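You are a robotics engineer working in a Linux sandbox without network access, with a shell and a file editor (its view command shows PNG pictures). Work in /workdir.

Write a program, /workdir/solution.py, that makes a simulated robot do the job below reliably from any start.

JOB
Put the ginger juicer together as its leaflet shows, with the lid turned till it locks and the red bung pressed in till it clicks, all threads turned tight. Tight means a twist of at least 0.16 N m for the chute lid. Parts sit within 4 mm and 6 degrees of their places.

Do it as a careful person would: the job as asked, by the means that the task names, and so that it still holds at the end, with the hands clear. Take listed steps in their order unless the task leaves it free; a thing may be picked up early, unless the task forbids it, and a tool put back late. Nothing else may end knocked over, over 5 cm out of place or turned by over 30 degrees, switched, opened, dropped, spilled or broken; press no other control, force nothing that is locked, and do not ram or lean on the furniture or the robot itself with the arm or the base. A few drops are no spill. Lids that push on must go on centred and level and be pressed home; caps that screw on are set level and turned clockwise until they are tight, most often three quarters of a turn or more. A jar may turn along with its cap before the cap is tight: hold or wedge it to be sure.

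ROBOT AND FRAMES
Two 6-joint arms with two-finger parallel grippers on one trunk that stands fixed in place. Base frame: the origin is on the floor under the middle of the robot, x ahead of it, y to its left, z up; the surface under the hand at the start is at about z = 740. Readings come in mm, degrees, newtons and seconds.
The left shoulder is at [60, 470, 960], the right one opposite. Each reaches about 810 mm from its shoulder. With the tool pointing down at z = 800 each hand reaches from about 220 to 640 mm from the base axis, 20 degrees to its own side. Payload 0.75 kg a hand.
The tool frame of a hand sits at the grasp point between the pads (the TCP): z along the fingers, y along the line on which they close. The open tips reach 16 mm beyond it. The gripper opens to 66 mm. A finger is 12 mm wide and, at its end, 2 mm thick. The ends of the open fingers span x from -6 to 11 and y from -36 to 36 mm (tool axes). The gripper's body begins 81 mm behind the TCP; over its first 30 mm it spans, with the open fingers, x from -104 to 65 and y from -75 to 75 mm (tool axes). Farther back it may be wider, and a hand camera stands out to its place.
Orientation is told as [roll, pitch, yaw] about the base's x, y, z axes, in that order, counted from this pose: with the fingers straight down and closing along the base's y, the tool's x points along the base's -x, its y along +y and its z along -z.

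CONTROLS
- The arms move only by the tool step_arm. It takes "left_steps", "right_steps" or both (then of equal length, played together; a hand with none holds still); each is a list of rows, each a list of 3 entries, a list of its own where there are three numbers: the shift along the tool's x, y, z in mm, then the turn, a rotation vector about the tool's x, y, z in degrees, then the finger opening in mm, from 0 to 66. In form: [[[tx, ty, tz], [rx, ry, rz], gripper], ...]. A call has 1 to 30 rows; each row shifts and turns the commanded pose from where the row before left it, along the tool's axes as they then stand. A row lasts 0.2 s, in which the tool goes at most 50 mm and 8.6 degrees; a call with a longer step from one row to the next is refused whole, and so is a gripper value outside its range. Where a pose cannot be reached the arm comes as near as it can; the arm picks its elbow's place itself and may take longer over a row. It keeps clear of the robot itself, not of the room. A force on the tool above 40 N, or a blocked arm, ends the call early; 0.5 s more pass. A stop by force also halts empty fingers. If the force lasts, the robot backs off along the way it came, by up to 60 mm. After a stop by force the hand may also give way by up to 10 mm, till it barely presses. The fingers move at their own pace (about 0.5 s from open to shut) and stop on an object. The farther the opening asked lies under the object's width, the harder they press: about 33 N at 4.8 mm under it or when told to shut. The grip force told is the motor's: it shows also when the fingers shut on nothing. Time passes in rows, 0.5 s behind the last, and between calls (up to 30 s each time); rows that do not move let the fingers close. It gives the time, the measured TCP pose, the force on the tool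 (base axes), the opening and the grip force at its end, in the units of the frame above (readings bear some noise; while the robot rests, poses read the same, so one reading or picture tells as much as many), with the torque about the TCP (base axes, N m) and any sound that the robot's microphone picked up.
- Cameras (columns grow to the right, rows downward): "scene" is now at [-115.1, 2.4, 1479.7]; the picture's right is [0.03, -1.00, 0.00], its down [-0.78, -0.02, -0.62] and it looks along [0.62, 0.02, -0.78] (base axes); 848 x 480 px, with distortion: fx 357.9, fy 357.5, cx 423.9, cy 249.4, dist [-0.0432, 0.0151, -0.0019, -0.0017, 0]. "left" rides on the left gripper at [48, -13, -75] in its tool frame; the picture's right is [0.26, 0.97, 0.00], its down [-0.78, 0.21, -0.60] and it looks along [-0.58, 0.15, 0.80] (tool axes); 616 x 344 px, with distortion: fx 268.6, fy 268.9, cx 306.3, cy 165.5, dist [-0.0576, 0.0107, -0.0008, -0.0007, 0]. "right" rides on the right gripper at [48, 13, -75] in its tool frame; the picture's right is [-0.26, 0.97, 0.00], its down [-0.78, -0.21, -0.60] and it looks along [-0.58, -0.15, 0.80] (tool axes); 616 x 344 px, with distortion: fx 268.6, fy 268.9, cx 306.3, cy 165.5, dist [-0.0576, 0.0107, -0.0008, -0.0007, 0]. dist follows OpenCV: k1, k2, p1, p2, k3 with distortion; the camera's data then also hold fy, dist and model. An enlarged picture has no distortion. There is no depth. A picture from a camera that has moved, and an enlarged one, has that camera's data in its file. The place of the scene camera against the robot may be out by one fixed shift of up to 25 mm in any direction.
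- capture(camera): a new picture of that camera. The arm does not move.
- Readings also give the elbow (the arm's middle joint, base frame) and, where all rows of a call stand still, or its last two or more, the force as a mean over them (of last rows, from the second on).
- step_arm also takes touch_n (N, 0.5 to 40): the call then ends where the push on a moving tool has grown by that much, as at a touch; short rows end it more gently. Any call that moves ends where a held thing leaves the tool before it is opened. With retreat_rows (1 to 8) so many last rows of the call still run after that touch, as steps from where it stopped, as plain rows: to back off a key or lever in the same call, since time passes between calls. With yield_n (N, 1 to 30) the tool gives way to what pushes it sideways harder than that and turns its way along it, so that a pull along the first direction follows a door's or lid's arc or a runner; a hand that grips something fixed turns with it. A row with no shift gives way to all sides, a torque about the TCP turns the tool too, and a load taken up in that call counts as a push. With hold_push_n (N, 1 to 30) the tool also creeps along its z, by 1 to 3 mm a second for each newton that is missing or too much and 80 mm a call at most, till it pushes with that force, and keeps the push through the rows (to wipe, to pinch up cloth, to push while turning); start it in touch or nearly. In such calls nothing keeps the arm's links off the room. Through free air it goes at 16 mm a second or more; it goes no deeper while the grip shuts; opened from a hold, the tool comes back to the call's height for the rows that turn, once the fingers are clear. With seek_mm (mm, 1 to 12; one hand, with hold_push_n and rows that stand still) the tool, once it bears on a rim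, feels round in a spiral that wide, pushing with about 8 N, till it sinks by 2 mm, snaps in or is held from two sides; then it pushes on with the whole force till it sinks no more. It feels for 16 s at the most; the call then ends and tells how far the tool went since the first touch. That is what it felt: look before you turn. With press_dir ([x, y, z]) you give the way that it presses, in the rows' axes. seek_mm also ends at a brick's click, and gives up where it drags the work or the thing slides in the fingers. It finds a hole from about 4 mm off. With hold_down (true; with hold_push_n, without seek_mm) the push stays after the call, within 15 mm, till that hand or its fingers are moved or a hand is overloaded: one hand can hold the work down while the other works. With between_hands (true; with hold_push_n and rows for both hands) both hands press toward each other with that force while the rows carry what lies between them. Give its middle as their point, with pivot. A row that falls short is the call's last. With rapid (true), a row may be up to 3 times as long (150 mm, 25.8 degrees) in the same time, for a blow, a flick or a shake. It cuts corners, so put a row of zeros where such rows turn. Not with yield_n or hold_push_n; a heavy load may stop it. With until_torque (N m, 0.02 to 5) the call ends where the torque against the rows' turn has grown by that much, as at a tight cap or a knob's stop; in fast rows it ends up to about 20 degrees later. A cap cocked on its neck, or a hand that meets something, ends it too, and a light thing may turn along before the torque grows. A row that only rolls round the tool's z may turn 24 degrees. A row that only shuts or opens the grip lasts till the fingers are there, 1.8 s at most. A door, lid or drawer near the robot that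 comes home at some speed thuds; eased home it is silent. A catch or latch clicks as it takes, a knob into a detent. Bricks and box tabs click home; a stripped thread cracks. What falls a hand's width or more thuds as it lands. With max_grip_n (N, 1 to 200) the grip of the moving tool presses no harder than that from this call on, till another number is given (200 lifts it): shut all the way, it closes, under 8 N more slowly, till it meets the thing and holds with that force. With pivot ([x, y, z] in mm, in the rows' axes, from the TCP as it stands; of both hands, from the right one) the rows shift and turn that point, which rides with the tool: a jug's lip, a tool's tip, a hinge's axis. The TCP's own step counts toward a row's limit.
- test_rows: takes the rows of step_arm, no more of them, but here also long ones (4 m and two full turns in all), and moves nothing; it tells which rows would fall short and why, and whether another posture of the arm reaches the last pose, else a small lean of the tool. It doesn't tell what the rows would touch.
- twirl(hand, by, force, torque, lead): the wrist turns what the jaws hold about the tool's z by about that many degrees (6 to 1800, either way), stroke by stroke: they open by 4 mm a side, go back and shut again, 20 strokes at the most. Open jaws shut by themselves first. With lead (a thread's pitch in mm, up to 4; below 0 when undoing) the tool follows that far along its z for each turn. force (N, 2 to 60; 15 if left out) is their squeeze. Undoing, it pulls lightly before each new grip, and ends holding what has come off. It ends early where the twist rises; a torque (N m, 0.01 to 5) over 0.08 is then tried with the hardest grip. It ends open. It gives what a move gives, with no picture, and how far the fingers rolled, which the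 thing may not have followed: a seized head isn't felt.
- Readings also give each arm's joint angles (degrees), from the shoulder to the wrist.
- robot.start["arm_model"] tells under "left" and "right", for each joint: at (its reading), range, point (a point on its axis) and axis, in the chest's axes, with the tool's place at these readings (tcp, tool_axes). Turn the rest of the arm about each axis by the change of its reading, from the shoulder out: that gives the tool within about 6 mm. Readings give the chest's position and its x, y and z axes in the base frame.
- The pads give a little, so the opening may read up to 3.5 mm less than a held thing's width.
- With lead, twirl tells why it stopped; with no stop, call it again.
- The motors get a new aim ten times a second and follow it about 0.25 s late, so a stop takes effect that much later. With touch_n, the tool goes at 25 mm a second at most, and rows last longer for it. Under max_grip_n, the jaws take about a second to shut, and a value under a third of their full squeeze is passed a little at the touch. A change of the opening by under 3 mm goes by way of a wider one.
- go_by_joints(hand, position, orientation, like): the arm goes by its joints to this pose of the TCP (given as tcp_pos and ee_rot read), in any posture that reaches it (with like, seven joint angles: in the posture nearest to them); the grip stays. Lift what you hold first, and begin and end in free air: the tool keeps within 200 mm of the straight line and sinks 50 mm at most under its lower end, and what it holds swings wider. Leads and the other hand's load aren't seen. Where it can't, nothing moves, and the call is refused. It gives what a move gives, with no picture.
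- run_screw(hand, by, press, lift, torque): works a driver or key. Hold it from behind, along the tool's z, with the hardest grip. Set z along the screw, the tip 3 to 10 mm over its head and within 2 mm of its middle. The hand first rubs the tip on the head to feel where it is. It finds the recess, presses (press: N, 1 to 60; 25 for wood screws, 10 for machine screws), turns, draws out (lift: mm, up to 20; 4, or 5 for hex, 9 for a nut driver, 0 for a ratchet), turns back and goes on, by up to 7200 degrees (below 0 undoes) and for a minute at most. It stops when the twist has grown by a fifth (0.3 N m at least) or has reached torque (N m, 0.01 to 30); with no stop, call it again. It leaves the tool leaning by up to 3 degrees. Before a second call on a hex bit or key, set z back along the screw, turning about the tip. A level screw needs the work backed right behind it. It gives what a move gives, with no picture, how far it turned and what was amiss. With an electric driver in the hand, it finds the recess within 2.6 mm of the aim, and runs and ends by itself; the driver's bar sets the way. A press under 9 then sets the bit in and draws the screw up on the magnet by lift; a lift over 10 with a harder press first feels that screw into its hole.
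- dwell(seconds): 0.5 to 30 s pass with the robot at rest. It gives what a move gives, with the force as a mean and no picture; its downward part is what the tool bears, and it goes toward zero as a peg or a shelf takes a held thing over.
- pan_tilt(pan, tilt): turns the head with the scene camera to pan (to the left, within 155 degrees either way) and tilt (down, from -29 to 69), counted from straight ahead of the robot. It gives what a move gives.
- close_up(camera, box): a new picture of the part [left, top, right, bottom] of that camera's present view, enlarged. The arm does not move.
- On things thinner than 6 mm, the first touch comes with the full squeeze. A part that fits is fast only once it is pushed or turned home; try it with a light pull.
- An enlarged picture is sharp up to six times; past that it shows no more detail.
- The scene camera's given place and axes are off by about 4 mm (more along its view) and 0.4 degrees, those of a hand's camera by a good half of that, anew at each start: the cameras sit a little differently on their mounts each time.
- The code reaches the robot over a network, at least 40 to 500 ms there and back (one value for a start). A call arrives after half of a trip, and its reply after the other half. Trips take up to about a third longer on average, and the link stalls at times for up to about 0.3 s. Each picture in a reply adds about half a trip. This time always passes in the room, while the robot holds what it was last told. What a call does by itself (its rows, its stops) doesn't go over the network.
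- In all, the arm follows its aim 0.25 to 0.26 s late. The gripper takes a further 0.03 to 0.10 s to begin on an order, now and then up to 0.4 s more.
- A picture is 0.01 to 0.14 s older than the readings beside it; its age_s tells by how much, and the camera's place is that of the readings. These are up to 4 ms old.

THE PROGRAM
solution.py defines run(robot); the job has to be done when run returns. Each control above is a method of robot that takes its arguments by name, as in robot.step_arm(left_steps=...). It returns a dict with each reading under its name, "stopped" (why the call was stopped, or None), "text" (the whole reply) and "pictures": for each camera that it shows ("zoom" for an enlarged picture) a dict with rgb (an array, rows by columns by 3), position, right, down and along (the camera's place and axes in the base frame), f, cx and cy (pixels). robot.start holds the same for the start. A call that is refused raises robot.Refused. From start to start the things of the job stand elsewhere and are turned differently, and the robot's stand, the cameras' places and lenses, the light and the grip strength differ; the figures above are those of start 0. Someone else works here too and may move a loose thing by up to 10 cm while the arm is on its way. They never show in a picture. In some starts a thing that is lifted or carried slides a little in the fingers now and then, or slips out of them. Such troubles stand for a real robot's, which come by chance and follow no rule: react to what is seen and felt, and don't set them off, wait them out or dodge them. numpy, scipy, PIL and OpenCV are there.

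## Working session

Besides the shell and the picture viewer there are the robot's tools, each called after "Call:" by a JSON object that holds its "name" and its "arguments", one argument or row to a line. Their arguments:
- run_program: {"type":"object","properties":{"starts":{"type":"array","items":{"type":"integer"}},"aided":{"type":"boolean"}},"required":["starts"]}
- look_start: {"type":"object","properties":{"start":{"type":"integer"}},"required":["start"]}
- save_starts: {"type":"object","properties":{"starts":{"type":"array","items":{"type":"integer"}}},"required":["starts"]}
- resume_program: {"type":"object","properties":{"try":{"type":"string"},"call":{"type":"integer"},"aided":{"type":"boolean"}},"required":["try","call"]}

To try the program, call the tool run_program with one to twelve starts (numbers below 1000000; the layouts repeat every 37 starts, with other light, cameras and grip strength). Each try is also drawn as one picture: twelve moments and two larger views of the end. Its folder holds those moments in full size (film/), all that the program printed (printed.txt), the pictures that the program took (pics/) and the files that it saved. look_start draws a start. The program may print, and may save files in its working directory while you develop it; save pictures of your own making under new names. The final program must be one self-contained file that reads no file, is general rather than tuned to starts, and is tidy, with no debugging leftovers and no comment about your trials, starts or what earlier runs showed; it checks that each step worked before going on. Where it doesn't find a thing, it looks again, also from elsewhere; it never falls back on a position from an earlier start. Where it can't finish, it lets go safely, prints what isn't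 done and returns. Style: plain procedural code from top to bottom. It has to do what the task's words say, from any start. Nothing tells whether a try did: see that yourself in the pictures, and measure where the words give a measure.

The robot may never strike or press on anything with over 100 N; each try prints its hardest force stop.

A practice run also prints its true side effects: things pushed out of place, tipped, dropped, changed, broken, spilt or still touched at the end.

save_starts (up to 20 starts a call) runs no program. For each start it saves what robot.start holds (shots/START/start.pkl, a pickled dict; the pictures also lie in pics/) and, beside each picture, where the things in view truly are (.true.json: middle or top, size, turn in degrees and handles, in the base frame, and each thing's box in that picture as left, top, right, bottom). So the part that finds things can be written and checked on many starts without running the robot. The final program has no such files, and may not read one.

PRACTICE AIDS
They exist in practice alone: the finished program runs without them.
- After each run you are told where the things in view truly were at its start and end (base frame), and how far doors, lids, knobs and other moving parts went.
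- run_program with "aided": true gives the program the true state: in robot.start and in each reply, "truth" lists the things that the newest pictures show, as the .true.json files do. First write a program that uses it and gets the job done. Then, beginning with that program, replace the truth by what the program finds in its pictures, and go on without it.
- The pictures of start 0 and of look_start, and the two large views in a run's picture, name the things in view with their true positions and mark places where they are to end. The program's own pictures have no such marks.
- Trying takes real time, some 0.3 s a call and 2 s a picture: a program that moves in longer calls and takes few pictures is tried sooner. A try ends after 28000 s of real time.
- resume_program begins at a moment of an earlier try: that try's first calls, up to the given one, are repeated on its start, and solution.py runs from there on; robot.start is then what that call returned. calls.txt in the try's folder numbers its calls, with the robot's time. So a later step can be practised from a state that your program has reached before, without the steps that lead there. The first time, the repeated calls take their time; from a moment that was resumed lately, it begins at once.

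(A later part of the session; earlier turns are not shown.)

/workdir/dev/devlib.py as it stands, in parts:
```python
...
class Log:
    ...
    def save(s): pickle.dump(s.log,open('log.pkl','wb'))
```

View /workdir/runs/051_start1026/film.png

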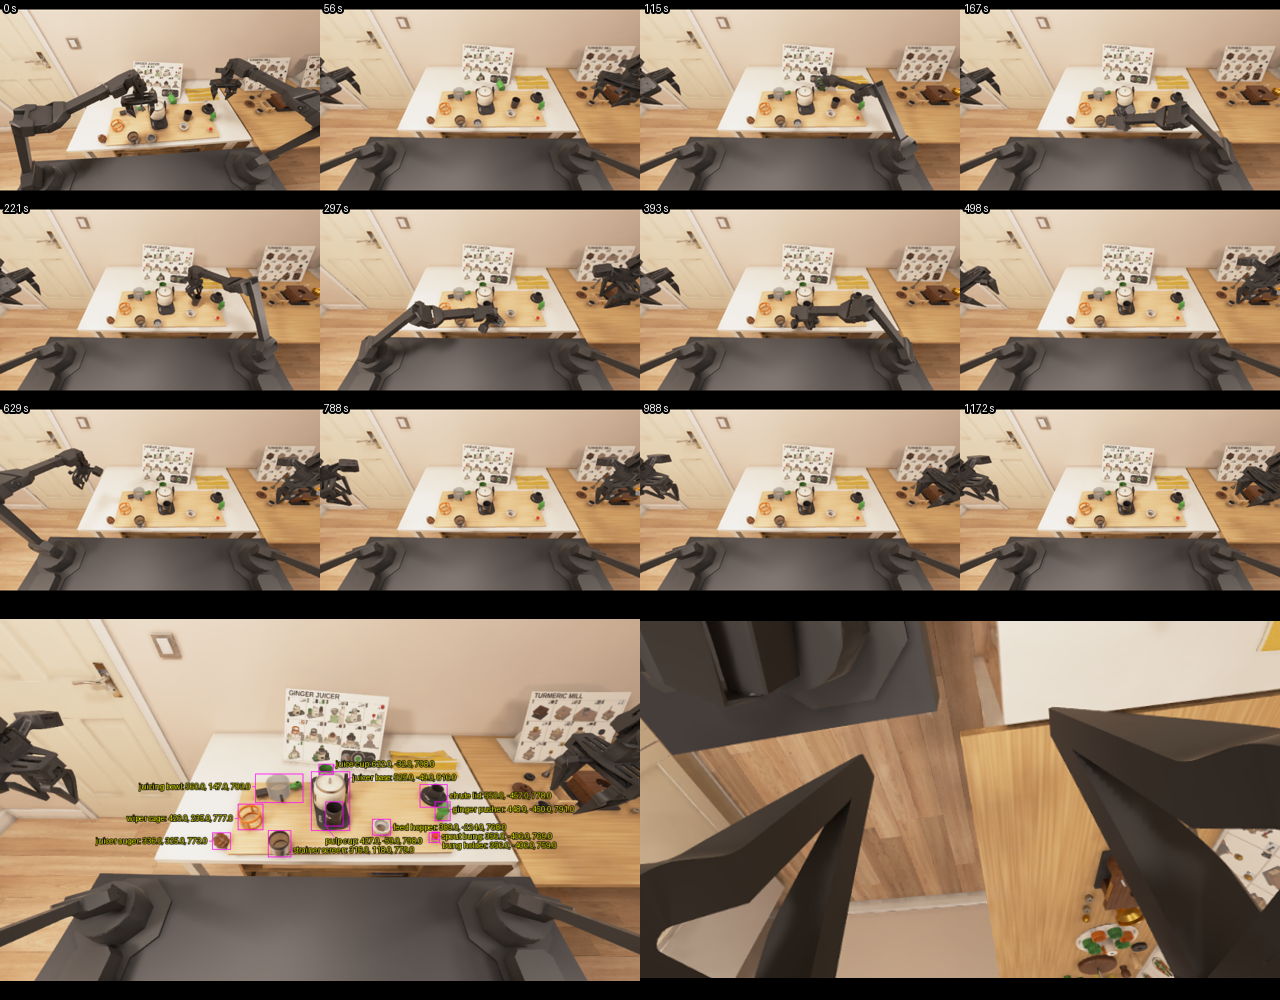

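```bash
cd /workdir/runs/051_start1026; ls pics | grep png | sed -n 40,100p | tr '\n' ' '; cd /workdir; wc -l src/*; cat src/8*
```

```text
109_right.png 110_zoom.png 115_right.png 119_right.png 120_zoom.png 126_left.png 129_left.png 136_left.png 138_left.png 140_left.png 144_left.png 148_left.png 149_zoom.png 154_right.png 156_right.png 161_right.png 164_right.png 165_zoom.png 167_right.png 171_zoom.png 172_zoom.png 173_zoom.png 174_zoom.png 175_zoom.png 176_zoom.png 180_right.png 182_right.png 186_right.png 190_right.png 191_zoom.png 194_right.png 196_right.png 200_right.png 203_right.png 208_zoom.png 209_zoom.png 210_zoom.png 211_zoom.png 212_zoom.png 213_zoom.png 215_right.png 219_left.png 223_right.png 227_left.png 231_right.png 235_left.png 238_right.png 242_left.png 246_zoom.png 247_zoom.png 248_zoom.png 249_zoom.png 250_zoom.png 251_zoom.png 254_right.png 257_left.png 260_right.png 264_left.png 268_right.png 272_left.png 275_right.png    241 src/10_geometry.py
   122 src/20_shapes.py
   190 src/30_fitting.py
    60 src/40_arm.py
   185 src/50_motion.py
   134 src/55_routes.py
   165 src/60_looking.py
   325 src/65_survey.py
   186 src/68_finding.py
   179 src/70_planning.py
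   318 src/80_handling.py
   104 src/82_fetching.py
   164 src/85_fastening.py
   100 src/90_main.py
  2473 total


# ---------------------------------------------------------------- taking and placing

def depth_of(thing, tool, grip, out):
    """How far the fingers have to draw back from a grasp to be clear of the part."""
    points = surface([thing])
    aside = np.linalg.norm(np.cross(points - apply(tool, PAD), out), axis=1)
    near = points[aside < aside.min() + grip[2] / 2 + 14]
    return max((near @ out).max() - (apply(tool, hand_points(opening_for(grip))[0]) @ out).min(), 0.0)


def hover(job, arm, T, out, heights):
    """Travel to the first of these heights over T that the arm reaches; it is the way back from there on."""
    for height in heights:
        q = joints_to(arm, raised(T, height, out), 4)
        if q is not None:
            travel(job, arm, q)
            arm['exit'] = raised(T, height, out)
            return
    raise Trouble('a pose is out of reach')


def withdraw(job, arm):
    """Draw the hand back the way it came in."""
    T, arm['exit'] = arm['exit'], None
    if T is not None:
        glide(job, arm, T, 7)


def lose(job, name, why):
    if name in PARTS:
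        forget(job, name)
    raise Trouble('the %s %s' % (name, why))


def is_there(job, seen, name, share):
    """Whether a thing shows where it is thought to be. Less is asked of one that has been found there time and again."""
    return well_seen(seen, name, max(share - 0.06 * len(job['tried'][name][1:]), 0.42))


def end_for_end(thing):
    return thing['T'] @ frame(2 * thing['shape']['middle'] * UP, np.diag([1, -1, -1]))


def resting_poses(job, name):
    """All ways in which a part may rest on the line along which the head sees it."""
    middle = middle_of(job['things'][name])
    ray, upright = middle - job['scene']['T'][:3, 3], (np.eye(3), [np.r_[middle[:2], ground_under(job, middle)]])
    poses = [frame(origins[0], R) for R, origins in [upright, *lying_poses(job, name, middle[None], 24)]]
    return [raised(T, (apply(T, SHAPES[name]['middle']) - middle)[2] / ray[2], ray * [1, 1, 0]) for T in poses]


def sight(job, arm, name):
    """Look at a part that is to be taken. Tells whether it lies as it was thought to.

    The head cannot tell well how a dropped part lies, nor whether a part is on the board or beyond its edge.
    """
    thing = job['things'][name]
    guesses = resting_poses(job, name) if thing.pop('dropped', False) else []
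    before, fallen = thing['T'], thing['T'][2, 2] < 0.7 or bool(guesses)
    seen = look(job, arm, middle_of(thing) if fallen else None, **{name: 2.0})
    if fallen or not well_seen(seen, name, 0.7):
        fitted, ray = thing['T'], job['scene']['T'][:3, 3] - middle_of(thing)
        starts = [fitted, end_for_end(thing)] + guesses if fallen else [before]
        starts += [raised(before, height / ray[2], ray) for height in (-12, -6, 6, 12) if not well_seen(seen, name, 0.6)]
        share = refit(job, arm['views'], name, starts, 3.5, 7)
        if share > 0.6 and (fallen or not well_seen(seen, name, share - 0.05)):
            seen = look(job, arm, **{name: 1.0})
        else:
            thing['T'] = fitted
    if not is_there(job, seen, name, 0.6):
        arm['oriented'] = well_seen(seen, 'all', 0.3)
        lose(job, name, 'is not where it was')
    for other in loose_parts(job):
        if other in seen and seen[other][0] < 0.3 and seen[other][1] > 60 and len(job['tried'][name]) < 3:
            lose(job, other, 'is not where it was')
    turned = lacks_key(job, name) and find_key(job, arm['views'][0])
    return not turned and angle_between(before[:3, 2], thing['T'][:3, 2]) < 25


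def is_empty(arm):
    return arm['width'] < max(0.5 * arm['grip'][2] - 5, 0.3)


def sits_between_pads(arm, seen, share):
    pads = [PAD + [x, side * arm['width'] / 2, z] for x in (-4, 4) for side in (-1, 1) for z in (-8, 0, 4)]
    return well_seen(seen, arm['held'], share) and gap_to(SHAPES[arm['held']], apply(arm['grasp'], pads)).min() < 3.5


def check_hold(job, arm, from_head=None, **loose):
    """Look, make sure that the part still is in the hand, and note whether it is sure how it sits there."""
    name = arm['held']
    seen = look(job, arm, from_head, **loose)
    if not sits_between_pads(arm, seen, 0.55 if name in ('bowl', 'auger') else 0.7):
        set_fingers(job, arm, 0)
        if not is_empty(arm):
            look(job, arm, middle_of(job['things'][name]))
            fit_held(job, arm, arm['views'], (0, -20, 20, -45, 45))
            seen = look(job, arm, from_head, **loose)
    arm['sure'] = sits_between_pads(arm, seen, 0.48)
    if is_empty(arm) or not arm['sure']: say('hold', arm['width'], seen.get(name))  # dev
    if is_empty(arm):
        lose(job, name, 'is not in the hand')
    return seen


def approach(job, name, move):
    """Bring the open hand over a thing, as for the planned grasp."""
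    arm, thing, grip = move['arm'], job['things'][name], move['grip']
    park(job, other_arm(job, arm))
    take_bearings(job, arm)
    tool = thing['T'] @ move['grasp']
    out = way_off(tool, grip, thing['T'])
    depth = depth_of(thing, tool, grip, out)
    arm['opening'] = WIDEST if lacks_key(job, name) else opening_for(grip)
    hover(job, arm, tool, out, [depth + 28, depth + 18, depth + 9])


def seize(job, name, move):
    """Lower the fingers round a thing and shut them."""
    arm, thing, grip, grasp = move['arm'], job['things'][name], move['grip'], move['grasp']
    out = way_off(thing['T'] @ grasp, grip, thing['T'])
    depth = depth_of(thing, thing['T'] @ grasp, grip, out)
    if arm['opening'] > opening_for(grip):
        set_fingers(job, arm, opening_for(grip))
    settle(job, arm, raised(thing['T'] @ grasp, depth + 5, out), within=2.0)
    if not is_there(job, look(job, arm, **{name: 0.7}), name, 0.55):
        lose(job, name, 'is not where it was')
    tool = thing['T'] @ grasp
    arm['exit'] = raised(tool, depth + 9, out)
    settle(job, arm, raised(tool, depth + 3, out), within=1.0 if arm['opening'] == WIDEST else 1.6)
    glide(job, arm, tool, 5)
    for _ in range(3):
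        if 1.8 < np.linalg.norm(miss(arm, tool, PAD)) < 9:
            nudge(job, arm, tool)
    say('take miss', miss(arm, tool, PAD))  # dev
    if miss(arm, tool, PAD) @ out > 5:
        raise Trouble('the fingers do not get round the %s' % name)
    held = inverse(thing['T']) @ true_pose(arm)
    arm['grip'], arm['grasp'] = grip, held @ frame([0, apply(inverse(held), grasp[:3, 3])[1], 0])
    set_fingers(job, arm, 0)
    say('width', arm['width'])  # dev
    if is_empty(arm):
        lose(job, name, 'is not between the fingers')


def lift(job, arm, name):
    """Lift a part that the fingers are shut on, clear of what it stands on or in."""
    on_juicer = np.linalg.norm((job['things'][name]['T'] - seat_of(job, name))[:2, 3]) < 15
    rises = [PARTS[name]['entry'] + more for more in (18, 8)] if on_juicer else [30, 20, 12]
    rise = next((rise for rise in rises if joints_to(arm, raised(true_pose(arm), rise), 4) is not None), rises[-1])
    arm['held'], arm['exit'] = name, None
    job['lifted'].add(name)
    glide(job, arm, raised(true_pose(arm), rise), 6)
    check_hold(job, arm)
    job['tried'][name].clear()
    if lacks_key(job, name) and find_key(job, arm['views'][0]):
        arm['grasp'] = inverse(job['things'][name]['T']) @ true_pose(arm)


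def choose_place(job, arm, to_seat, spot):
    """Where the held part is to be left, as it now sits in the hand: as planned if that can be done, else on a free spot.

    None stands for its seat.
    """
    name = arm['held']
    if spot is not None and best_spin(job, arm, spot)[0] < np.inf:
        return spot
    if to_seat and arm['sure'] and best_spin(job, arm, None)[0] < np.inf:
        return None
    for lying in (False, True):
        options = [(best_spin(job, arm, T, range(0, 360, 15))[0], T) for T in free_spots(job, name, lying, 6)]
        if options and min(cost for cost, _ in options) < np.inf:
            return min(options, key=lambda option: option[0])[1]
    raise Trouble('there is no place to leave the %s' % name)


def hand_for(arm, T, height):
    """Where the hand is when the part that it holds is so high over T."""
    return raised(T @ arm['grasp'], height)


def foot_of(arm):
    return inverse(arm['grasp'])[:3, 3]


def too_high(arm, T, height):
    return miss(arm, hand_for(arm, T, height), foot_of(arm))[2]


def line_up(job, arm, place, entry, fall, loose):
    """Bring the held part over its place and start it into what takes it. Tells whether it went in."""
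    hover(job, arm, hand_for(arm, place(), entry), UP, [20, 13, 7])
    for height in (entry + 7, entry + 3):
        seen = check_hold(job, arm, apply(place(), entry * UP) if loose else None, **loose)
        if loose and (seen['all'][0] < 0.5 or (seen['base'][0] < 0.4 and seen['base'][1] > 150)):
            arm['oriented'] = seen['all'][0] > 0.5
            raise Trouble('the juicer is not where it was')
        if loose and not arm['sure']:
            raise Trouble('the %s has shifted in the hand' % arm['held'])
        settle(job, arm, hand_for(arm, place(), height), foot_of(arm), within=2.0 if height > entry + 5 or not loose else 0.9)
        say('hover miss', miss(arm, hand_for(arm, place(), height), foot_of(arm)))  # dev
    arm['exit'] = hand_for(arm, place(), entry + 10)
    if entry - fall < 15:
        return True
    glide(job, arm, hand_for(arm, place(), entry - 9), 4)
    look(job, arm)
    say('entry miss', miss(arm, hand_for(arm, place(), entry - 9), foot_of(arm)))  # dev
    return too_high(arm, place(), entry - 9) < 7.5


def set_down(job, arm, T, fall):
    """Lower the held part till it is as near to T as it is let fall. Tells whether it got there."""
    if too_high(arm, T, fall) > 7:
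        glide(job, arm, hand_for(arm, T, fall), 4)
    for beyond in (0.5, 2.0, 4.0):
        if 0.7 + 0.4 * fall < too_high(arm, T, fall) < 16 - 4 * beyond:
            nudge(job, arm, hand_for(arm, T, fall - beyond), False)
    look(job, arm)
    say('seat miss', arm['held'], miss(arm, hand_for(arm, T, fall), foot_of(arm)))  # dev
    return too_high(arm, T, fall) < 3.5 + 0.1 * fall


def let_go(job, arm, T):
    """Stop pressing, open the fingers and draw them off the part, which is to come to rest at T."""
    send(job, arm, [aim_for(arm, arm['q'], 0)])
    name, tool = arm['held'], true_pose(arm)
    thing, out = job['things'][name], way_off(tool, arm['grip'], T)
    released, thing['T'], arm['held'] = thing['T'], T, None
    set_fingers(job, arm, opening_for(arm['grip'], True))
    depth = depth_of(dict(thing, T=released), tool, arm['grip'], out)
    rise = next((depth + more for more in (22, 14) if joints_to(arm, raised(tool, depth + more, out), 4) is not None), depth + 6)
    arm['exit'] = raised(tool, rise, out)
    withdraw(job, arm)
    return released


def is_seated(job, name):
    T, seat = job['things'][name]['T'], seat_of(job, name)
    off = apply(inverse(seat), T[:3, 3])
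    if np.linalg.norm(off) < 30: say('seated?', name, off, angle_between(T[:3, 2], UP))  # dev
    return (np.hypot(*off[:2]) < 3.8 and -3 - PARTS[name]['sinks'] < off[2] < 2.8
            and angle_between(T[:3, 2], UP) < (9 if name == 'bung' else 4.5))


def check_seat(job, arm, name, starts):
    """Find from the last look how a part rests that was left on its seat. One that does not sit right is not mounted."""
    share = refit(job, arm['views'], name, starts, 1.0, 1.5)
    if name == 'bung' and share < 0.62:
        share = refit(job, arm['views'], name, [job['things'][name]['T']] + stuck_poses(job, name), 1.5, 5)
    if share < 0.5:
        lose(job, name, 'has not stayed on its seat')
    if not is_seated(job, name):
        job['mounted'].remove(name)


def put(job, arm, to_seat, spot=None):
    """Set the held part on its seat, or on a spot of the board, let go and see how it has come to rest."""
    name = arm['held']
    info, spot = PARTS[name], choose_place(job, arm, to_seat, spot)
    entry, fall, loose = (info['entry'], info['fall'], under(name)) if spot is None else (0, 0, {})
    spins = range(0, 360, 5)

    def place():
        return (seat_of(job, name) if spot is None else spot) @ frame(R=about_z(spin))

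    for _ in range(3):
        cost, spin = best_spin(job, arm, spot, spins)
        if cost == np.inf:
            raise Trouble('the hand cannot bring the %s to its place' % name)
        if line_up(job, arm, place, entry, fall, loose):
            if set_down(job, arm, place(), fall) or spot is not None:
                break
            job['things'][name].setdefault('misfits', []).append(spin)
        withdraw(job, arm)
        spins = [other for other in spins if abs(other - spin) > 5 or name == 'bowl']
    else:
        raise Trouble('the %s does not go down' % name)
    thing = job['things'][name]
    released = let_go(job, arm, place())
    job['mounted'] += [name] * (spot is None)
    look(job, arm, middle_of(thing), **{name: 1.0}, **loose)
    if spot is None:
        return check_seat(job, arm, name, [thing['T'], released])
    if refit(job, arm['views'], name, [thing['T'], released], 2.5, 4) < 0.62:
        if refit(job, arm['views'], name, [thing['T'], end_for_end(thing)], 2.5, 4) < 0.5:
            lose(job, name, 'has not stayed where it was put')


def move_part(job, name, to_seat=True):
    """One move of a part towards its seat; onto it only if that is asked for."""
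    for arm in job['arms'].values():
        if arm['held']:
            take_bearings(job, arm)
            return put(job, arm, to_seat and arm['held'] == name)
    if name not in job['things'] or job['things'][name].pop('doubtful', False) or len(job['tried'][name]) % 3 == 2:
        hunt(job, name)
    thing, move = job['things'][name], plan_move(job, name, to_seat)
    if move['cost'] == np.inf:
        thing['doubtful'] = True
        raise Trouble('no hand can take the %s to its place' % name)
    report_plan(job, name, move)  # dev
    arm = move['arm']
    job['tried'][name].append(thing['T'] @ move['grasp'])
    approach(job, name, move)
    if not sight(job, arm, name):
        job['tried'][name].pop()
        withdraw(job, arm)
    elif is_seated(job, name):
        job['mounted'].append(name)
        withdraw(job, arm)
    else:
        seize(job, name, move)
        lift(job, arm, name)
        if move['spot'] is None:
            job['brought'][name].append(seat_of(job, name) @ move['release'])
        put(job, arm, to_seat, move['spot'])


# ---------------------------------------------------------------- fetching parts from behind the base

SHAFT_GRIP = (0, 115, 10.8, 1)
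SOFTNESS = np.array([0.35, 0.15, 0.15, 0.4, 0.4, 0.0])
HARD = 8.0
LIFT = 20.0


def cost_of_taking(job, name):
    tree, T = obstacles(job, name), job['things'][name]['T']
    return min((grasps_of(name)[2] + stances(job, arm, tree, name, T)[0]).min() for arm in job['arms'].values())


def with_base_slid(job, by):
    """The job as it would stand with the base slid lengthwise by so many mm."""
    base = job['things']['base']
    return dict(job, things=dict(job['things'], base=dict(base, T=base['T'] @ frame([by, 0, 0]))))


def when_due(job, name):
    """The job as it will stand when a part's turn comes."""
    later = dict(job, things=dict(job['things']))
    for other in itertools.takewhile(lambda other: other != name, PARTS):
        later['things'][other] = dict(shape=SHAPES[other], T=later['things']['base']['T'] @ frame(PARTS[other]['seat']))
    return later


def plan_slide(job, by):
    """The arm and the grasp on the shaft with which the base is best slid lengthwise; at no finite cost if it has no room."""
    ends = [(end['things']['base']['T'], obstacles(end, None)) for end in (job, with_base_slid(job, by))]
    swept = np.vstack([apply(between(ends[0][0], ends[1][0], share), SHAPES['base']['skin'][::2, :3]) for share in (0.3, 0.65, 1)])
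    if obstacles(job, 'base').query(swept)[0].min() < 10 or ground_under(job, apply(ends[1][0], [np.sign(by) * 140, 0, 0])) != BOARD_Z:
        return dict(cost=np.inf)
    moves = []
    for arm, azimuth, tilt in itertools.product(job['arms'].values(), AZIMUTHS, (-44, -30, 0, 15, 30, 44)):
        grasp = grasp_on(SHAFT_GRIP, azimuth, tilt)
        (first, q0), (last, q1) = (stance(job, arm, tree, T @ grasp, opening_for(SHAFT_GRIP), 35 * UP) for T, tree in ends)
        moves.append(dict(cost=first + last + swing_cost(3 * (q1 - q0)) + (tilt / 60) ** 2, arm=arm, grip=SHAFT_GRIP, grasp=grasp))
    return min(moves, key=lambda move: move['cost'])


def drag(job, arm, goal):
    """Pull what the fingers grip to a point on the same level. The aim leads by as much as the pull bends the soft joints."""
    start, pull = true_pose(arm), 12.0
    for _ in range(22):
        here = np.r_[true_pose(arm)[:2, 3], goal[2]]
        ahead = goal - here
        q = joints_to(arm, frame(here + min(np.linalg.norm(ahead), 10) * unit(ahead), start[:3, :3]), 5)
        if np.linalg.norm(ahead) < 8 or q is None:
            break
        torques = np.degrees(jacobian(arm['hand'], q)[:3].T @ (pull * unit(ahead) + LIFT * UP)) / 1000
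        reply = send(job, arm, np.linspace(arm['aim'], aim_for(arm, q, 0) + SOFTNESS * torques, 5)[1:])
        went = (true_pose(arm)[:3, 3] - here) @ unit(ahead)
        pull = np.clip(pull + 0.6 * (9 - went), 0, 30)
        say('drag', true_pose(arm)[:3, 3], round(went), round(pull), last_force(arm['hand']), last_text(), tr_line('base', 'board'))  # dev
        if reply['stopped'] and is_empty(arm):
            break
    send(job, arm, np.linspace(arm['aim'], aim_for(arm, arm['q'], 0), 5)[1:])


def slide_base(job, by, move):
    """Draw the bare base lengthwise by its shaft. The board may creep along, so all is surveyed anew."""
    arm, base = move['arm'], job['things']['base']
    say('SLIDE', by, arm['hand'], move['cost'], tr_line('base', 'board'))  # dev
    approach(job, 'base', move)
    look(job, arm, base=1.5)
    seize(job, 'base', move)
    gripped = true_pose(arm)[:3, 3]
    drag(job, arm, gripped + by * base['T'][:3, 0])
    base['T'], arm['held'] = raised(base['T'], 1, (true_pose(arm)[:3, 3] - gripped) * [1, 1, 0]), 'base'
    let_go(job, arm, base['T'])
    park(job, arm)
    for name in loose_parts(job):
        forget(job, name)
    survey(job)
    say('slid', tr_line('base', 'board'))  # dev


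def cost_of_fetching(job, name):
    return max(cost_of_taking(job, name), plan_move(job, name, False)['cost'] - 3)


def fetch(job, name):
    """One step towards having a part where it can be taken when its turn comes. Tells whether there is nothing left to gain."""
    if name not in job['things'] or job['things'][name].pop('doubtful', False):
        hunt(job, name)
    if name not in loose_parts(job):
        return move_part(job, name, False)
    later = cost_of_taking(when_due(job, name), name)
    if later < HARD:
        return True
    now = cost_of_fetching(job, name)
    slides = [(by, plan_slide(job, by)) for by in (-140, -110, -80, -50, 50, 80, 110, 140) if now > HARD]
    slides = [(cost_of_fetching(with_base_slid(job, by), name) + abs(by) / 200, by, move)
              for by, move in slides if move['cost'] < np.inf]
    cost, by, move = min(slides, key=lambda slide: slide[0], default=(np.inf, 0, None))
    say('FETCH', name, now, later, [(round(c, 1), b) for c, b, _ in slides])  # dev
    if cost < now - 3:
        return slide_base(job, by, move)
    if now < later - 3:
        return move_part(job, name, False)
    return True


# ---------------------------------------------------------------- pressing the bung home

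SPOUT_UNDERSIDE = 13.0
BUNG_HEIGHT = 22.2


def pinch_on(azimuth, pitch, side, height):
    """The tool's pose in the bowl's frame with one finger over the bung and one under the spout."""
    z = about_z(azimuth) @ about_y(pitch) @ [1.0, 0, 0]
    y = about_z(azimuth) @ about_y(pitch) @ (side * UP)
    R = np.column_stack([np.cross(y, z), y, z])
    return frame([PARTS['bung']['seat'][0], 0, height] - R @ PAD, R)


def plan_pinch(job, height, opening):
    """The best arm and direction from which to squeeze the bung into the spout."""
    tree, bowl = obstacles(job, None), job['things']['bowl']['T']
    options = [(np.inf, None, None)]
    for arm, azimuth, pitch, side in itertools.product(job['arms'].values(), range(-120, 121, 10), (5, 9, 13), (-1, 1)):
        T = bowl @ pinch_on(azimuth, pitch, side, height)
        cost = stance(job, arm, tree, T, opening, -45 * T[:3, 2], 1.5)[0] + ((pitch - 5) / 6) ** 2
        options.append((cost, arm, (azimuth, pitch, side)))
    return min(options, key=lambda option: option[0])[1:]


def press_bung(job):
    """Squeeze bung and spout between the fingers, so that the bowl does not tip, till the bung clicks."""
    things = job['things']
    top = PARTS['bung']['seat'][2] - PARTS['bowl']['seat'][2] + BUNG_HEIGHT
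    height, opening = (top + SPOUT_UNDERSIDE) / 2 + 0.5, top - SPOUT_UNDERSIDE + 10
    arm, way = plan_pinch(job, height, opening)
    if arm is None:
        raise Trouble('no hand can reach under the spout')
    say('PINCH', arm['hand'], way)  # dev

    def hand_at(back):
        return things['bowl']['T'] @ pinch_on(*way, height) @ frame([0, 0, -back])

    park(job, other_arm(job, arm))
    take_bearings(job, arm)
    arm['opening'] = opening
    hover(job, arm, hand_at(0), -hand_at(0)[:3, 2], [48, 40])
    for back in (24, 20):
        if not well_seen(look(job, arm, bung=0.7, **under('bung')), 'bung', 0.45):
            check_seat(job, arm, 'bung', [seat_of(job, 'bung')])
        if 'bung' not in job['mounted']:
            raise Trouble('the bung leans in the spout')
        settle(job, arm, hand_at(back), within=1.2, weights=(0.7, 0.7, 1))
        say('miss', miss(arm, hand_at(back), PAD))  # dev
    arm['exit'] = hand_at(45)
    glide(job, arm, hand_at(0), 5)
    look(job, arm, bung=0.5)
    settle(job, arm, hand_at(0), within=1.6, weights=(1, 1, 0.7))
    say('miss', miss(arm, hand_at(0), PAD))  # dev
    heard = len(job['sounds'])
    job['pinches'] += 1
    set_fingers(job, arm, 0)
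    if len(job['sounds']) == heard:
        set_fingers(job, arm, 0)
    clicked = any('snap' in sound or 'click' in sound for sound in job['sounds'][heard:])
    home = abs(arm['width'] - (top - PARTS['bung']['sinks'] - SPOUT_UNDERSIDE)) < 3
    say('pinch', arm['width'], job['sounds'][heard:], tr_line('bowl', 'bung'))  # dev
    set_fingers(job, arm, opening - 3)
    arm['exit'] = raised(true_pose(arm), -45, true_pose(arm)[:3, 2])
    withdraw(job, arm)
    things['bung']['T'] = raised(seat_of(job, 'bung'), -PARTS['bung']['sinks'] * clicked)
    seen = look(job, arm, middle_of(things['bung']), bung=0.5, bowl=1.5, base=0.3)
    say(tr_line('bowl', 'bung'))  # dev
    if clicked and (home or well_seen(seen, 'bung', 0.45)):
        return job['fastened'].append('bung')
    resting = seat_of(job, 'bung')
    check_seat(job, arm, 'bung', [resting, raised(resting, -PARTS['bung']['sinks'])])
    sunk = home and job['pinches'] > 2 and (resting - things['bung']['T'])[2, 3] > PARTS['bung']['sinks'] - 1.5
    if 'bung' in job['mounted'] and (clicked or sunk):
        job['fastened'].append('bung')


# ---------------------------------------------------------------- turning the lid

TURNING_GRIP = 18.0
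TIGHT = 0.24
LID_TRAVEL = 180.0
SHORT_STROKE = 34.0


def plan_strokes(job):
    """The arm, tilt and azimuths for the longest easy clockwise stroke around the lid's chute."""
    tree, centre = obstacles(job, 'lid'), job['things']['lid']['T'][:3, 3]
    best = (0.0, None)
    for arm, tilt in itertools.product(job['arms'].values(), (-60, -52, -44, -36, -28, 44, 57)):
        outward = bearing(centre - SHOULDER[arm['hand']]) + (180 if tilt > 0 else 0)
        arc, worth, before = [], 0.0, None
        for azimuth in outward + np.arange(55, -56, -5):
            cost, q = stance(job, arm, tree, frame(centre) @ grasp_on(PARTS['lid']['grips'][0], azimuth, tilt), WIDEST, 25 * UP)
            if cost > 2.2 or (arc and np.abs(q - before).max() > 20):
                arc, worth = [], 0.0
            if cost <= 2.2:
                arc, worth, before = arc + [azimuth], worth + 1 / (1 + cost) / (1 + (tilt / 80) ** 2), q
                if worth > best[0]:
                    best = (worth, (arm, tilt, arc[0], arc[-1]))
    if best[1] is None or best[1][2] - best[1][3] < 15:
        raise Trouble('no hand can turn the lid')
    return best[1]


def circle(job, arm, pose_at, start, end, step, **options):
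    """Move the fingers through the poses for the azimuths from start to end."""
    path = [joints_to(arm, pose_at(a), 5) for a in np.linspace(start, end, 2 + int(abs(end - start) / step))[1:]]
    if any(q is None for q in path):
        raise Trouble('a turn is out of reach')
    return drive(job, arm, path, **options)


def turn_lid(job):
    """Turn the lid clockwise by its chute, stroke by stroke, till the twist has stopped two strokes at the thread's end.

    Near that end the strokes are short, because pads that slip on for long lever the bowl off the base.
    """
    lid, grip, sinks = job['things']['lid'], PARTS['lid']['grips'][0], PARTS['lid']['sinks']
    arm, tilt, start, end = plan_strokes(job)
    say('STROKES', arm['hand'], tilt, start - end)  # dev

    def hand_at(azimuth, height=-1.0):
        return frame(lid['T'][:3, 3] + height * UP - 2.5 * np.sign(tilt) * heading(azimuth)) @ grasp_on(grip, azimuth, tilt)

    park(job, other_arm(job, arm))
    take_bearings(job, arm)
    arm['opening'] = WIDEST
    azimuth, stops = (start + end) / 2, 0
    hover(job, arm, hand_at(azimuth), UP, [36, 26])
    look(job, arm, lid=0.7, **under('lid'))
    settle(job, arm, hand_at(azimuth, 22), within=2.0)
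    glide(job, arm, hand_at(azimuth))
    for _ in range(5 + int(LID_TRAVEL / (start - end))):
        half = np.clip(LID_TRAVEL + 15 - job['lid_turn'], min(SHORT_STROKE, start - end), start - end) / 2
        first, last = (start + end) / 2 + half, (start + end) / 2 - half
        for goal in np.linspace(azimuth, first, 2 + int(abs(first - azimuth) / 60))[1:]:
            circle(job, arm, hand_at, azimuth, goal, 7.0)
            azimuth, arm['exit'] = goal, hand_at(goal, 25)
            if not well_seen(look(job, arm, lid=0.7), 'lid'):
                raise Trouble('the lid is not to be seen')
        settle(job, arm, hand_at(first, 0), within=1.4)
        set_fingers(job, arm, 0, max_grip_n=TURNING_GRIP)
        before = true_pose(arm)
        reply = circle(job, arm, hand_at, first, last, 3.5, until_torque=TIGHT)
        stroke = -turn_of(true_pose(arm)[:3, :3] @ before[:3, :3].T)[2]
        gripped = abs(arm['width'] - grip[2]) < 5
        say('stroke', round(job['lid_turn']), round(stroke), arm['width'], last_force(arm['hand']), last_text(), tr_line('bowl', 'lid'))  # dev
        set_fingers(job, arm, WIDEST, max_grip_n=200)
        azimuth, arm['exit'] = first - stroke, raised(true_pose(arm), 26)
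        job['lid_turn'] += stroke * gripped
        stops += gripped and 'torque' in str(reply['stopped']) and job['lid_turn'] > LID_TRAVEL - 5
        lid['T'][2, 3] = max(lid['T'][2, 3] - sinks * stroke / LID_TRAVEL, seat_of(job, 'lid')[2, 3] - sinks)
        if stops == 2:
            break
    withdraw(job, arm)
    look(job, arm, middle_of(lid), lid=1.0, **under('lid'))
    refit(job, arm['views'], 'lid', [lid['T']], 1.0, 1.5)
    say(tr_line('base', 'bowl', 'lid'))  # dev
    if stops < 2 or not is_seated(job, 'lid'):
        raise Trouble('the lid does not get tight')
    job['fastened'].append('lid')
```

```bash
cd /workdir/runs/051_start1026/pics; python - <<'E'
from PIL import Image, ImageDraw
import json,numpy as np
names=['164_right','167_right','180_right','182_right','190_right','194_right','196_right','200_right','203_right']
W=Image.new('RGB',(616*3,344*3))
for i,n in enumerate(names):
    im=Image.open(n+'.png').convert('RGB').resize((616,344)); d=ImageDraw.Draw(im); d.text((5,5),n,fill=(255,0,0))
    W.paste(im,((i%3)*616,(i//3)*344))
    j=json.load(open(n+'.json')); print(n,{k:j[k] for k in j if k in('position','along','time')})
W.save('/tmp/w/v1026.png')
E
cd /workdir; cat src/50_motion.py src/55_routes.py
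```

```text
164_right {'position': [637.9, -74.1, 961.9], 'along': [-0.0994, 0.1926, -0.9763]}
167_right {'position': [638.0, -74.1, 961.8], 'along': [-0.0992, 0.1929, -0.9762]}
180_right {'position': [275.5, -99.5, 884.3], 'along': [0.2963, 0.0083, -0.9551]}
182_right {'position': [273.7, -100.6, 870.6], 'along': [0.3153, 0.0048, -0.949]}
190_right {'position': [267.6, -100.1, 895.0], 'along': [0.3154, 0.0044, -0.9489]}
194_right {'position': [287.3, -101.7, 903.9], 'along': [0.1664, -0.0831, -0.9826]}
196_right {'position': [287.0, -101.9, 880.0], 'along': [0.1708, -0.0845, -0.9817]}
200_right {'position': [286.4, -102.0, 895.1], 'along': [0.1681, -0.0903, -0.9817]}
203_right {'position': [300.4, -101.6, 1070.9], 'along': [0.3748, 0.0573, -0.9253]}


# ---------------------------------------------------------------- where a hand truly is

SAG = np.array([0.0, 0.15, 0.15, 0.4, 0.4, 0.0])
STICTION = np.array([0.11, 0.05, 0.08, 0.17, 0.19, 0.17])
LOAD_STICTION = np.array([0.0, 0.1, 0.1, 0.0, 0.0, 0.0])
ROOM_PIVOT = np.array([450.0, 0.0, 800.0])
OFFSET, FLEX, TOOL, ROOM, LOCAL = slice(0, 6), slice(6, 12), slice(12, 18), slice(18, 24), slice(24, 30)
ERROR_PRIOR = np.r_[0.8, 0.8, 1.0, 1.5, 1.5, 1.5, 0, 0.08, 0.08, 0.5, 0.5, 0, 3, 3, 3, 1.2, 1.2, 1.2,
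                    11, 11, 3, 0.4, 0.4, 0.6, 0.9, 0.9, 0.9, 0.3, 0.3, 0.3]


def weight_torques(hand, q):
    """What the arm's own weight puts on each joint (N m)."""
    upper, fore, wrist, tool = links(hand, q)
    at_wrist = 7.8 * (tool[:3, 3] - 10 * tool[:3, 0] - 110 * tool[:3, 2] - wrist[:3, 3])
    at_elbow = at_wrist + (7.8 * FOREARM + 7.4 * 170) * fore[:3, 2]
    at_shoulder = at_elbow + (15.2 * UPPER_ARM + 7.8 * 200) * upper[:3, 2]
    pairs = ((upper[:3, 1], at_shoulder), (upper[:3, 1], at_elbow), (fore[:3, 2], at_wrist), (wrist[:3, 1], at_wrist))
    return np.array([0.0] + [axis[1] * moment[0] - axis[0] * moment[1] for axis, moment in pairs] + [0.0]) / 1000


def new_arm(reply, hand):
    q = joints_for(hand, read_pose(reply, hand), 200)
    return dict(hand=hand, q=q, aim=q - SAG * weight_torques(hand, q), trim=np.zeros(6), opening=WIDEST,
                width=reply[hand + '_width'], error=np.zeros(30), doubt=np.diag(ERROR_PRIOR ** 2), oriented=False,
                held=None, sure=False, grasp=None, grip=None, exit=None)


def true_pose(arm, q=None):
    """Where the fingers are in the room when the joints read q."""
    q, e = arm['q'] if q is None else q, arm['error']
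    T = tool_at(arm['hand'], q + e[OFFSET] + e[FLEX] * weight_torques(arm['hand'], q)) @ twist(e[TOOL], np.zeros(3))
    T = twist(e[ROOM], ROOM_PIVOT) @ T
    return twist(e[LOCAL], T[:3, 3]) @ T


def joints_to(arm, T, slack=0.0):
    """The joint readings at which the fingers truly are at T, or None."""
    e = arm['error']
    T = inverse(twist(e[ROOM], ROOM_PIVOT)) @ twist(-e[LOCAL], T[:3, 3]) @ T @ inverse(twist(e[TOOL], np.zeros(3)))
    q = joints_for(arm['hand'], T, 30)
    if q is None:
        return None
    q = q - e[OFFSET] - e[FLEX] * weight_torques(arm['hand'], q)
    return q if (q > JOINT_LOW - slack).all() and (q < JOINT_HIGH + slack).all() else None


def error_effects(arm):
    """How the true pose shifts and turns with each entry of the arm's error."""
    J, T = jacobian(arm['hand'], arm['q']), tool_at(arm['hand'], arm['q'])
    room = np.eye(6)
    room[:3, 3:] = np.radians(np.cross(np.eye(3), T[:3, 3] - ROOM_PIVOT)).T
    return np.hstack([J, J * weight_torques(arm['hand'], arm['q']), np.kron(np.eye(2), T[:3, :3]), room, np.eye(6)])


def learn_error(arm, shift, remaining):
    """Take in that a picture put the hand off by this shift, with this uncertainty left."""
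    H = error_effects(arm)
    before = H @ arm['doubt'] @ H.T
    gain = arm['doubt'] @ H.T @ np.linalg.inv(before)
    arm['error'] = arm['error'] + gain @ shift
    arm['doubt'] = arm['doubt'] - gain @ (before - remaining) @ gain.T


def take_readings(arm, T):
    """Note a new reading of the tool. The local part of the error fades as the arm moves on."""
    q = joints_for(arm['hand'], T, 200)
    if q is None:
        return
    kept = np.ones(30)
    kept[LOCAL] = 0.985 * np.exp(-np.linalg.norm(q - arm['q']) / 40)
    arm['q'], arm['error'], arm['trim'] = q, arm['error'] * kept, arm['trim'] * kept[LOCAL]
    arm['doubt'] = arm['doubt'] * np.outer(kept, kept) + np.diag((1 - kept ** 2) * ERROR_PRIOR ** 2)


# ---------------------------------------------------------------- moving an arm

class Trouble(Exception):
    """A step did not go as planned."""


def note_reply(job, arm, reply, aim):
    job['sounds'] += [line for line in reply['text'].splitlines() if line.startswith('heard')]
    if 'out of reach' in reply['text']:
        reply['stopped'] = reply['stopped'] or 'out of reach'
    take_readings(arm, read_pose(reply, arm['hand']))
    arm['width'], arm['joints'] = reply[arm['hand'] + '_width'], list(reply[arm['hand'] + '_joint angles'])
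    arm['aim'] = aim_for(arm, arm['q'], 0) if reply['stopped'] else aim
    if arm['held']:
        job['things'][arm['held']]['T'] = true_pose(arm) @ inverse(arm['grasp'])


def aim_for(arm, q, way):
    """What to ask of the joints so that they come to rest at q, each arriving from the side given by way."""
    load = weight_torques(arm['hand'], q)
    return q - SAG * load + (STICTION + LOAD_STICTION * np.abs(load)) * way + arm['trim']


def send(job, arm, aims, **options):
    """Drive the joints' aim through these points, one row each."""
    hand = arm['hand']
    poses = [tool_at(hand, arm['aim'])]
    for goal in (tool_at(hand, q) for q in aims):
        start, step = poses[-1], inverse(poses[-1]) @ goal
        count = 1 + int(max(np.linalg.norm(step[:3, 3]) / 48, np.linalg.norm(turn_of(step[:3, :3])) / 8.3))
        poses += [between(start, goal, (k + 1) / count) for k in range(count)]
    steps = [inverse(a) @ b for a, b in zip(poses, poses[1:])]
    rows = [[step[:3, 3].tolist(), turn_of(step[:3, :3]).tolist(), float(arm['opening'])] for step in steps]
    for first in range(0, len(rows), 30):
        reply = job['robot'].step_arm(**{hand + '_steps': rows[first:first + 30]}, **options)
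        note_reply(job, arm, reply, aims[-1])
        if reply['stopped']:
            break
    return reply


def drive(job, arm, path, **options):
    """Move through these joint readings."""
    aims, behind, way = [], arm['q'], np.zeros(6)
    for q in path:
        ahead = np.abs(q - behind) > 0.1
        way, behind = np.where(ahead, np.sign(q - behind), way), np.where(ahead, q, behind)
        aims.append(aim_for(arm, q, way))
    return send(job, arm, aims, **options)


def nudge(job, arm, T, free=True):
    """A short and exact move to T. In free air, what it misses by is trimmed off the moves that follow."""
    q = joints_to(arm, T, 5)
    if q is None or np.abs(q - arm['q']).max() > 25:
        raise Trouble('a pose is out of reach')
    way = np.sign(q - arm['q']) * np.clip(np.abs(q - arm['q']) / 0.12, 0, 1)
    aim = aim_for(arm, q, way)
    asked = tool_at(arm['hand'], aim)
    try:
        reply = job['robot'].go_by_joints(
            hand=arm['hand'], position=asked[:3, 3].tolist(), like=arm['joints'],
            orientation=Rotation.from_matrix(asked[:3, :3] @ TOOL_DOWN).as_euler('xyz', degrees=True).tolist())
        note_reply(job, arm, reply, aim)
    except job['robot'].Refused as e:  # dev
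        say('REFUSED', e)  # dev
        reply = send(job, arm, [aim])  # dev
    except job['robot'].Refused:
        reply = send(job, arm, [aim])
    if free and not reply['stopped']:
        arm['trim'] = np.clip(arm['trim'] + 0.35 * (q - arm['q']), -0.8, 0.8)
    return reply


def glide(job, arm, T, pace=8.0, **options):
    """Move the fingers along a straight line to T, by about so many mm a row."""
    start = true_pose(arm)
    length = max(np.linalg.norm(T[:3, 3] - start[:3, 3]), 4 * np.linalg.norm(turn_of(T[:3, :3] @ start[:3, :3].T)))
    count = int(length / pace) + 1
    path = [joints_to(arm, between(start, T, (k + 1) / count), 5) for k in range(count)]
    if any(q is None for q in path) or np.abs(np.diff([arm['q']] + path, axis=0)).max() > 25:
        raise Trouble('a straight move is out of reach')
    return drive(job, arm, path, **options)


def miss(arm, T, point):
    """By how much a point that rides with the tool misses where it would be with the tool at T."""
    return apply(true_pose(arm), point) - apply(T, point)


def settle(job, arm, T, point=PAD, within=0.9, weights=(1, 1, 0.5)):
    """Go to T and correct till the point is there, as far as the sticky joints let it."""
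    if np.linalg.norm(miss(arm, T, point)) > 12:
        glide(job, arm, T)
    for k in range(8):
        if np.linalg.norm(miss(arm, T, point) * weights) < within * (1 + 0.1 * k):
            break
        nudge(job, arm, T)
        say('  nudge', miss(arm, T, point), arm['trim'])  # dev


def set_fingers(job, arm, opening, **options):
    arm['opening'] = float(np.clip(opening, 0, WIDEST))
    return send(job, arm, [arm['aim']], **options)


def raised(T, by, direction=UP):
    return frame(T[:3, 3] + by * direction, T[:3, :3])


# ---------------------------------------------------------------- keeping clear

def ground_under(job, points):
    inside = np.abs(apply(inverse(job['things']['board']['T']), points)[..., :2]) < BOARD_HALF + 2
    return np.where(points[..., 0] < DECK_X, DECK_Z, np.where(inside.all(-1), BOARD_Z, TABLE_Z))


def finger_bodies(T, width, shapes):
    return [dict(shape=shapes[side], T=T @ frame([0, side * width / 2, 0])) for side in (-1, 1)]


def arm_bodies(arm):
    """The fingers, the palm, the forearm and the upper arm, where they are now."""
    T = true_pose(arm)
    upper, fore, _, _ = links(arm['hand'], arm['q'])
    off = T @ inverse(tool_at(arm['hand'], arm['q']))
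    return finger_bodies(T, arm['width'], FINGER_SCREENS) + [
        dict(shape=PALM, T=T), dict(shape=LIMB, T=off @ fore), dict(shape=LIMB, T=off @ upper)]


def surface(bodies):
    return np.vstack([apply(body['T'], body['shape']['skin'][:, :3]) for body in bodies])


def others_than(job, name):
    return [thing for other, thing in job['things'].items() if other not in (name, 'board')]


def obstacles(job, without, more=()):
    """The surfaces of all things but one, ready for distance queries."""
    return cKDTree(surface(others_than(job, without) + list(more)))


def other_arm(job, arm):
    return job['arms'][HANDS[arm['hand'] == 'left']]


def clearance(job, tree, points, far=45.0):
    points = points[points[:, 2] < tree.maxes[2] + far]
    if not len(points):
        return far
    nearest = tree.query(points, distance_upper_bound=far)[0].min()
    return float(min(far, nearest, (points[:, 2] - ground_under(job, points)).min()))


@functools.lru_cache(64)
def hand_points(width):
    """Surface points in the tool's frame: of the finger ends, and of the rest of the hand."""
    return (surface(finger_bodies(np.eye(4), width, FINGER_ENDS)),
            surface(finger_bodies(np.eye(4), width, FINGER_ROOTS) + [dict(shape=PALM, T=np.eye(4))]))


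def forearm_points(hand, q):
    return apply(links(hand, q)[1], LIMB['skin'][:, :3])


def lifted_to(arm, q, height):
    """The same hand pose at a greater height, drawn back towards the shoulder as far as that needs."""
    T = true_pose(arm, q)
    if height <= T[2, 3]:
        return q
    back = unit((SHOULDER[arm['hand']] - T[:3, 3]) * [1, 1, 0])
    for retreat in np.arange(0, 160, 15):
        high = joints_to(arm, raised(raised(T, height - T[2, 3]), retreat, back), 4)
        if high is not None and np.abs(high - q).max() < 90 and high[2] > min(q[2] - 1, 33):
            return high
    return q


def rows_through(hand, corners, pace=30.0):
    """Joint readings, one for each row, along straight stretches in joint space; slower at the corners."""
    path = []
    for a, b in zip(corners, corners[1:]):
        if np.abs(b - a).max() < 0.01:
            continue
        poses = [tool_at(hand, a + (b - a) * s) for s in np.linspace(0, 1, 13)]
        longest = max(max(np.linalg.norm(B[:3, 3] - A[:3, 3]) / pace, np.linalg.norm(turn_of(B[:3, :3] @ A[:3, :3].T)) / 6.5)
                      for A, B in zip(poses, poses[1:]))
        weights = np.r_[0.4, np.ones(int(12 * longest)), 0.6, 0.3]
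        path += [a + (b - a) * s for s in np.cumsum(weights) / weights.sum()]
    return path or [corners[-1]]


def route(job, arm, goal):
    """Corners of a way to the goal that keeps clear, and by how much it falls short of the clearance wanted."""
    tree = obstacles(job, arm['held'], arm_bodies(other_arm(job, arm)))
    points = np.vstack(hand_points(max(arm['opening'], arm['width'])))
    if arm['held']:
        points = np.vstack([points, apply(inverse(arm['grasp']), SHAPES[arm['held']]['skin'][::3, :3])])

    def room_at(q):
        return clearance(job, tree, np.vstack([apply(true_pose(arm, q), points), forearm_points(arm['hand'], q)]))

    ends = [(true_pose(arm, q)[:3, 3], max(room_at(q), 1.0)) for q in (arm['q'], goal)]
    ways = []
    for height in (0, 850, 890, 930, 970, 1010, 1060, 1120, 1180):
        corners = [arm['q'], lifted_to(arm, arm['q'], height), lifted_to(arm, goal, height), goal]
        shortfall = 0.0
        for q in rows_through(arm['hand'], corners, 20.0):
            place = true_pose(arm, q)[:3, 3]
            wanted = min(32.0, *[0.7 * room + 0.2 * np.linalg.norm(place - end) for end, room in ends])
            shortfall = max(shortfall, 1 - room_at(q) / wanted)
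            if ways and shortfall >= min(way[1] for way in ways):
                break
        ways.append((corners, shortfall))
        if shortfall <= 0:
            break
    return min(ways, key=lambda way: way[1])


def travel(job, arm, goal):
    """Go through free air to these joint readings."""
    if goal is None:
        raise Trouble('a pose is out of reach')
    corners, shortfall = route(job, arm, goal)
    if shortfall > 0.6:
        raise Trouble('there is no clear way')
    reply = drive(job, arm, rows_through(arm['hand'], corners))
    if reply['stopped']:
        raise Trouble('a move was stopped: %s' % reply['stopped'])


def rest_for(arm):
    """Joints that keep the arm out of the head camera's view and out of the other arm's way."""
    rest = joints_for(arm['hand'], frame([215, np.sign(SHOULDER[arm['hand']][1]) * 520, 1120], TOOL_DOWN))
    rest[5] = np.clip(arm['q'][5], -150, 150)
    return rest


def park(job, arm):
    if np.abs(rest_for(arm) - arm['q']).max() > 4:
        travel(job, arm, rest_for(arm))
```

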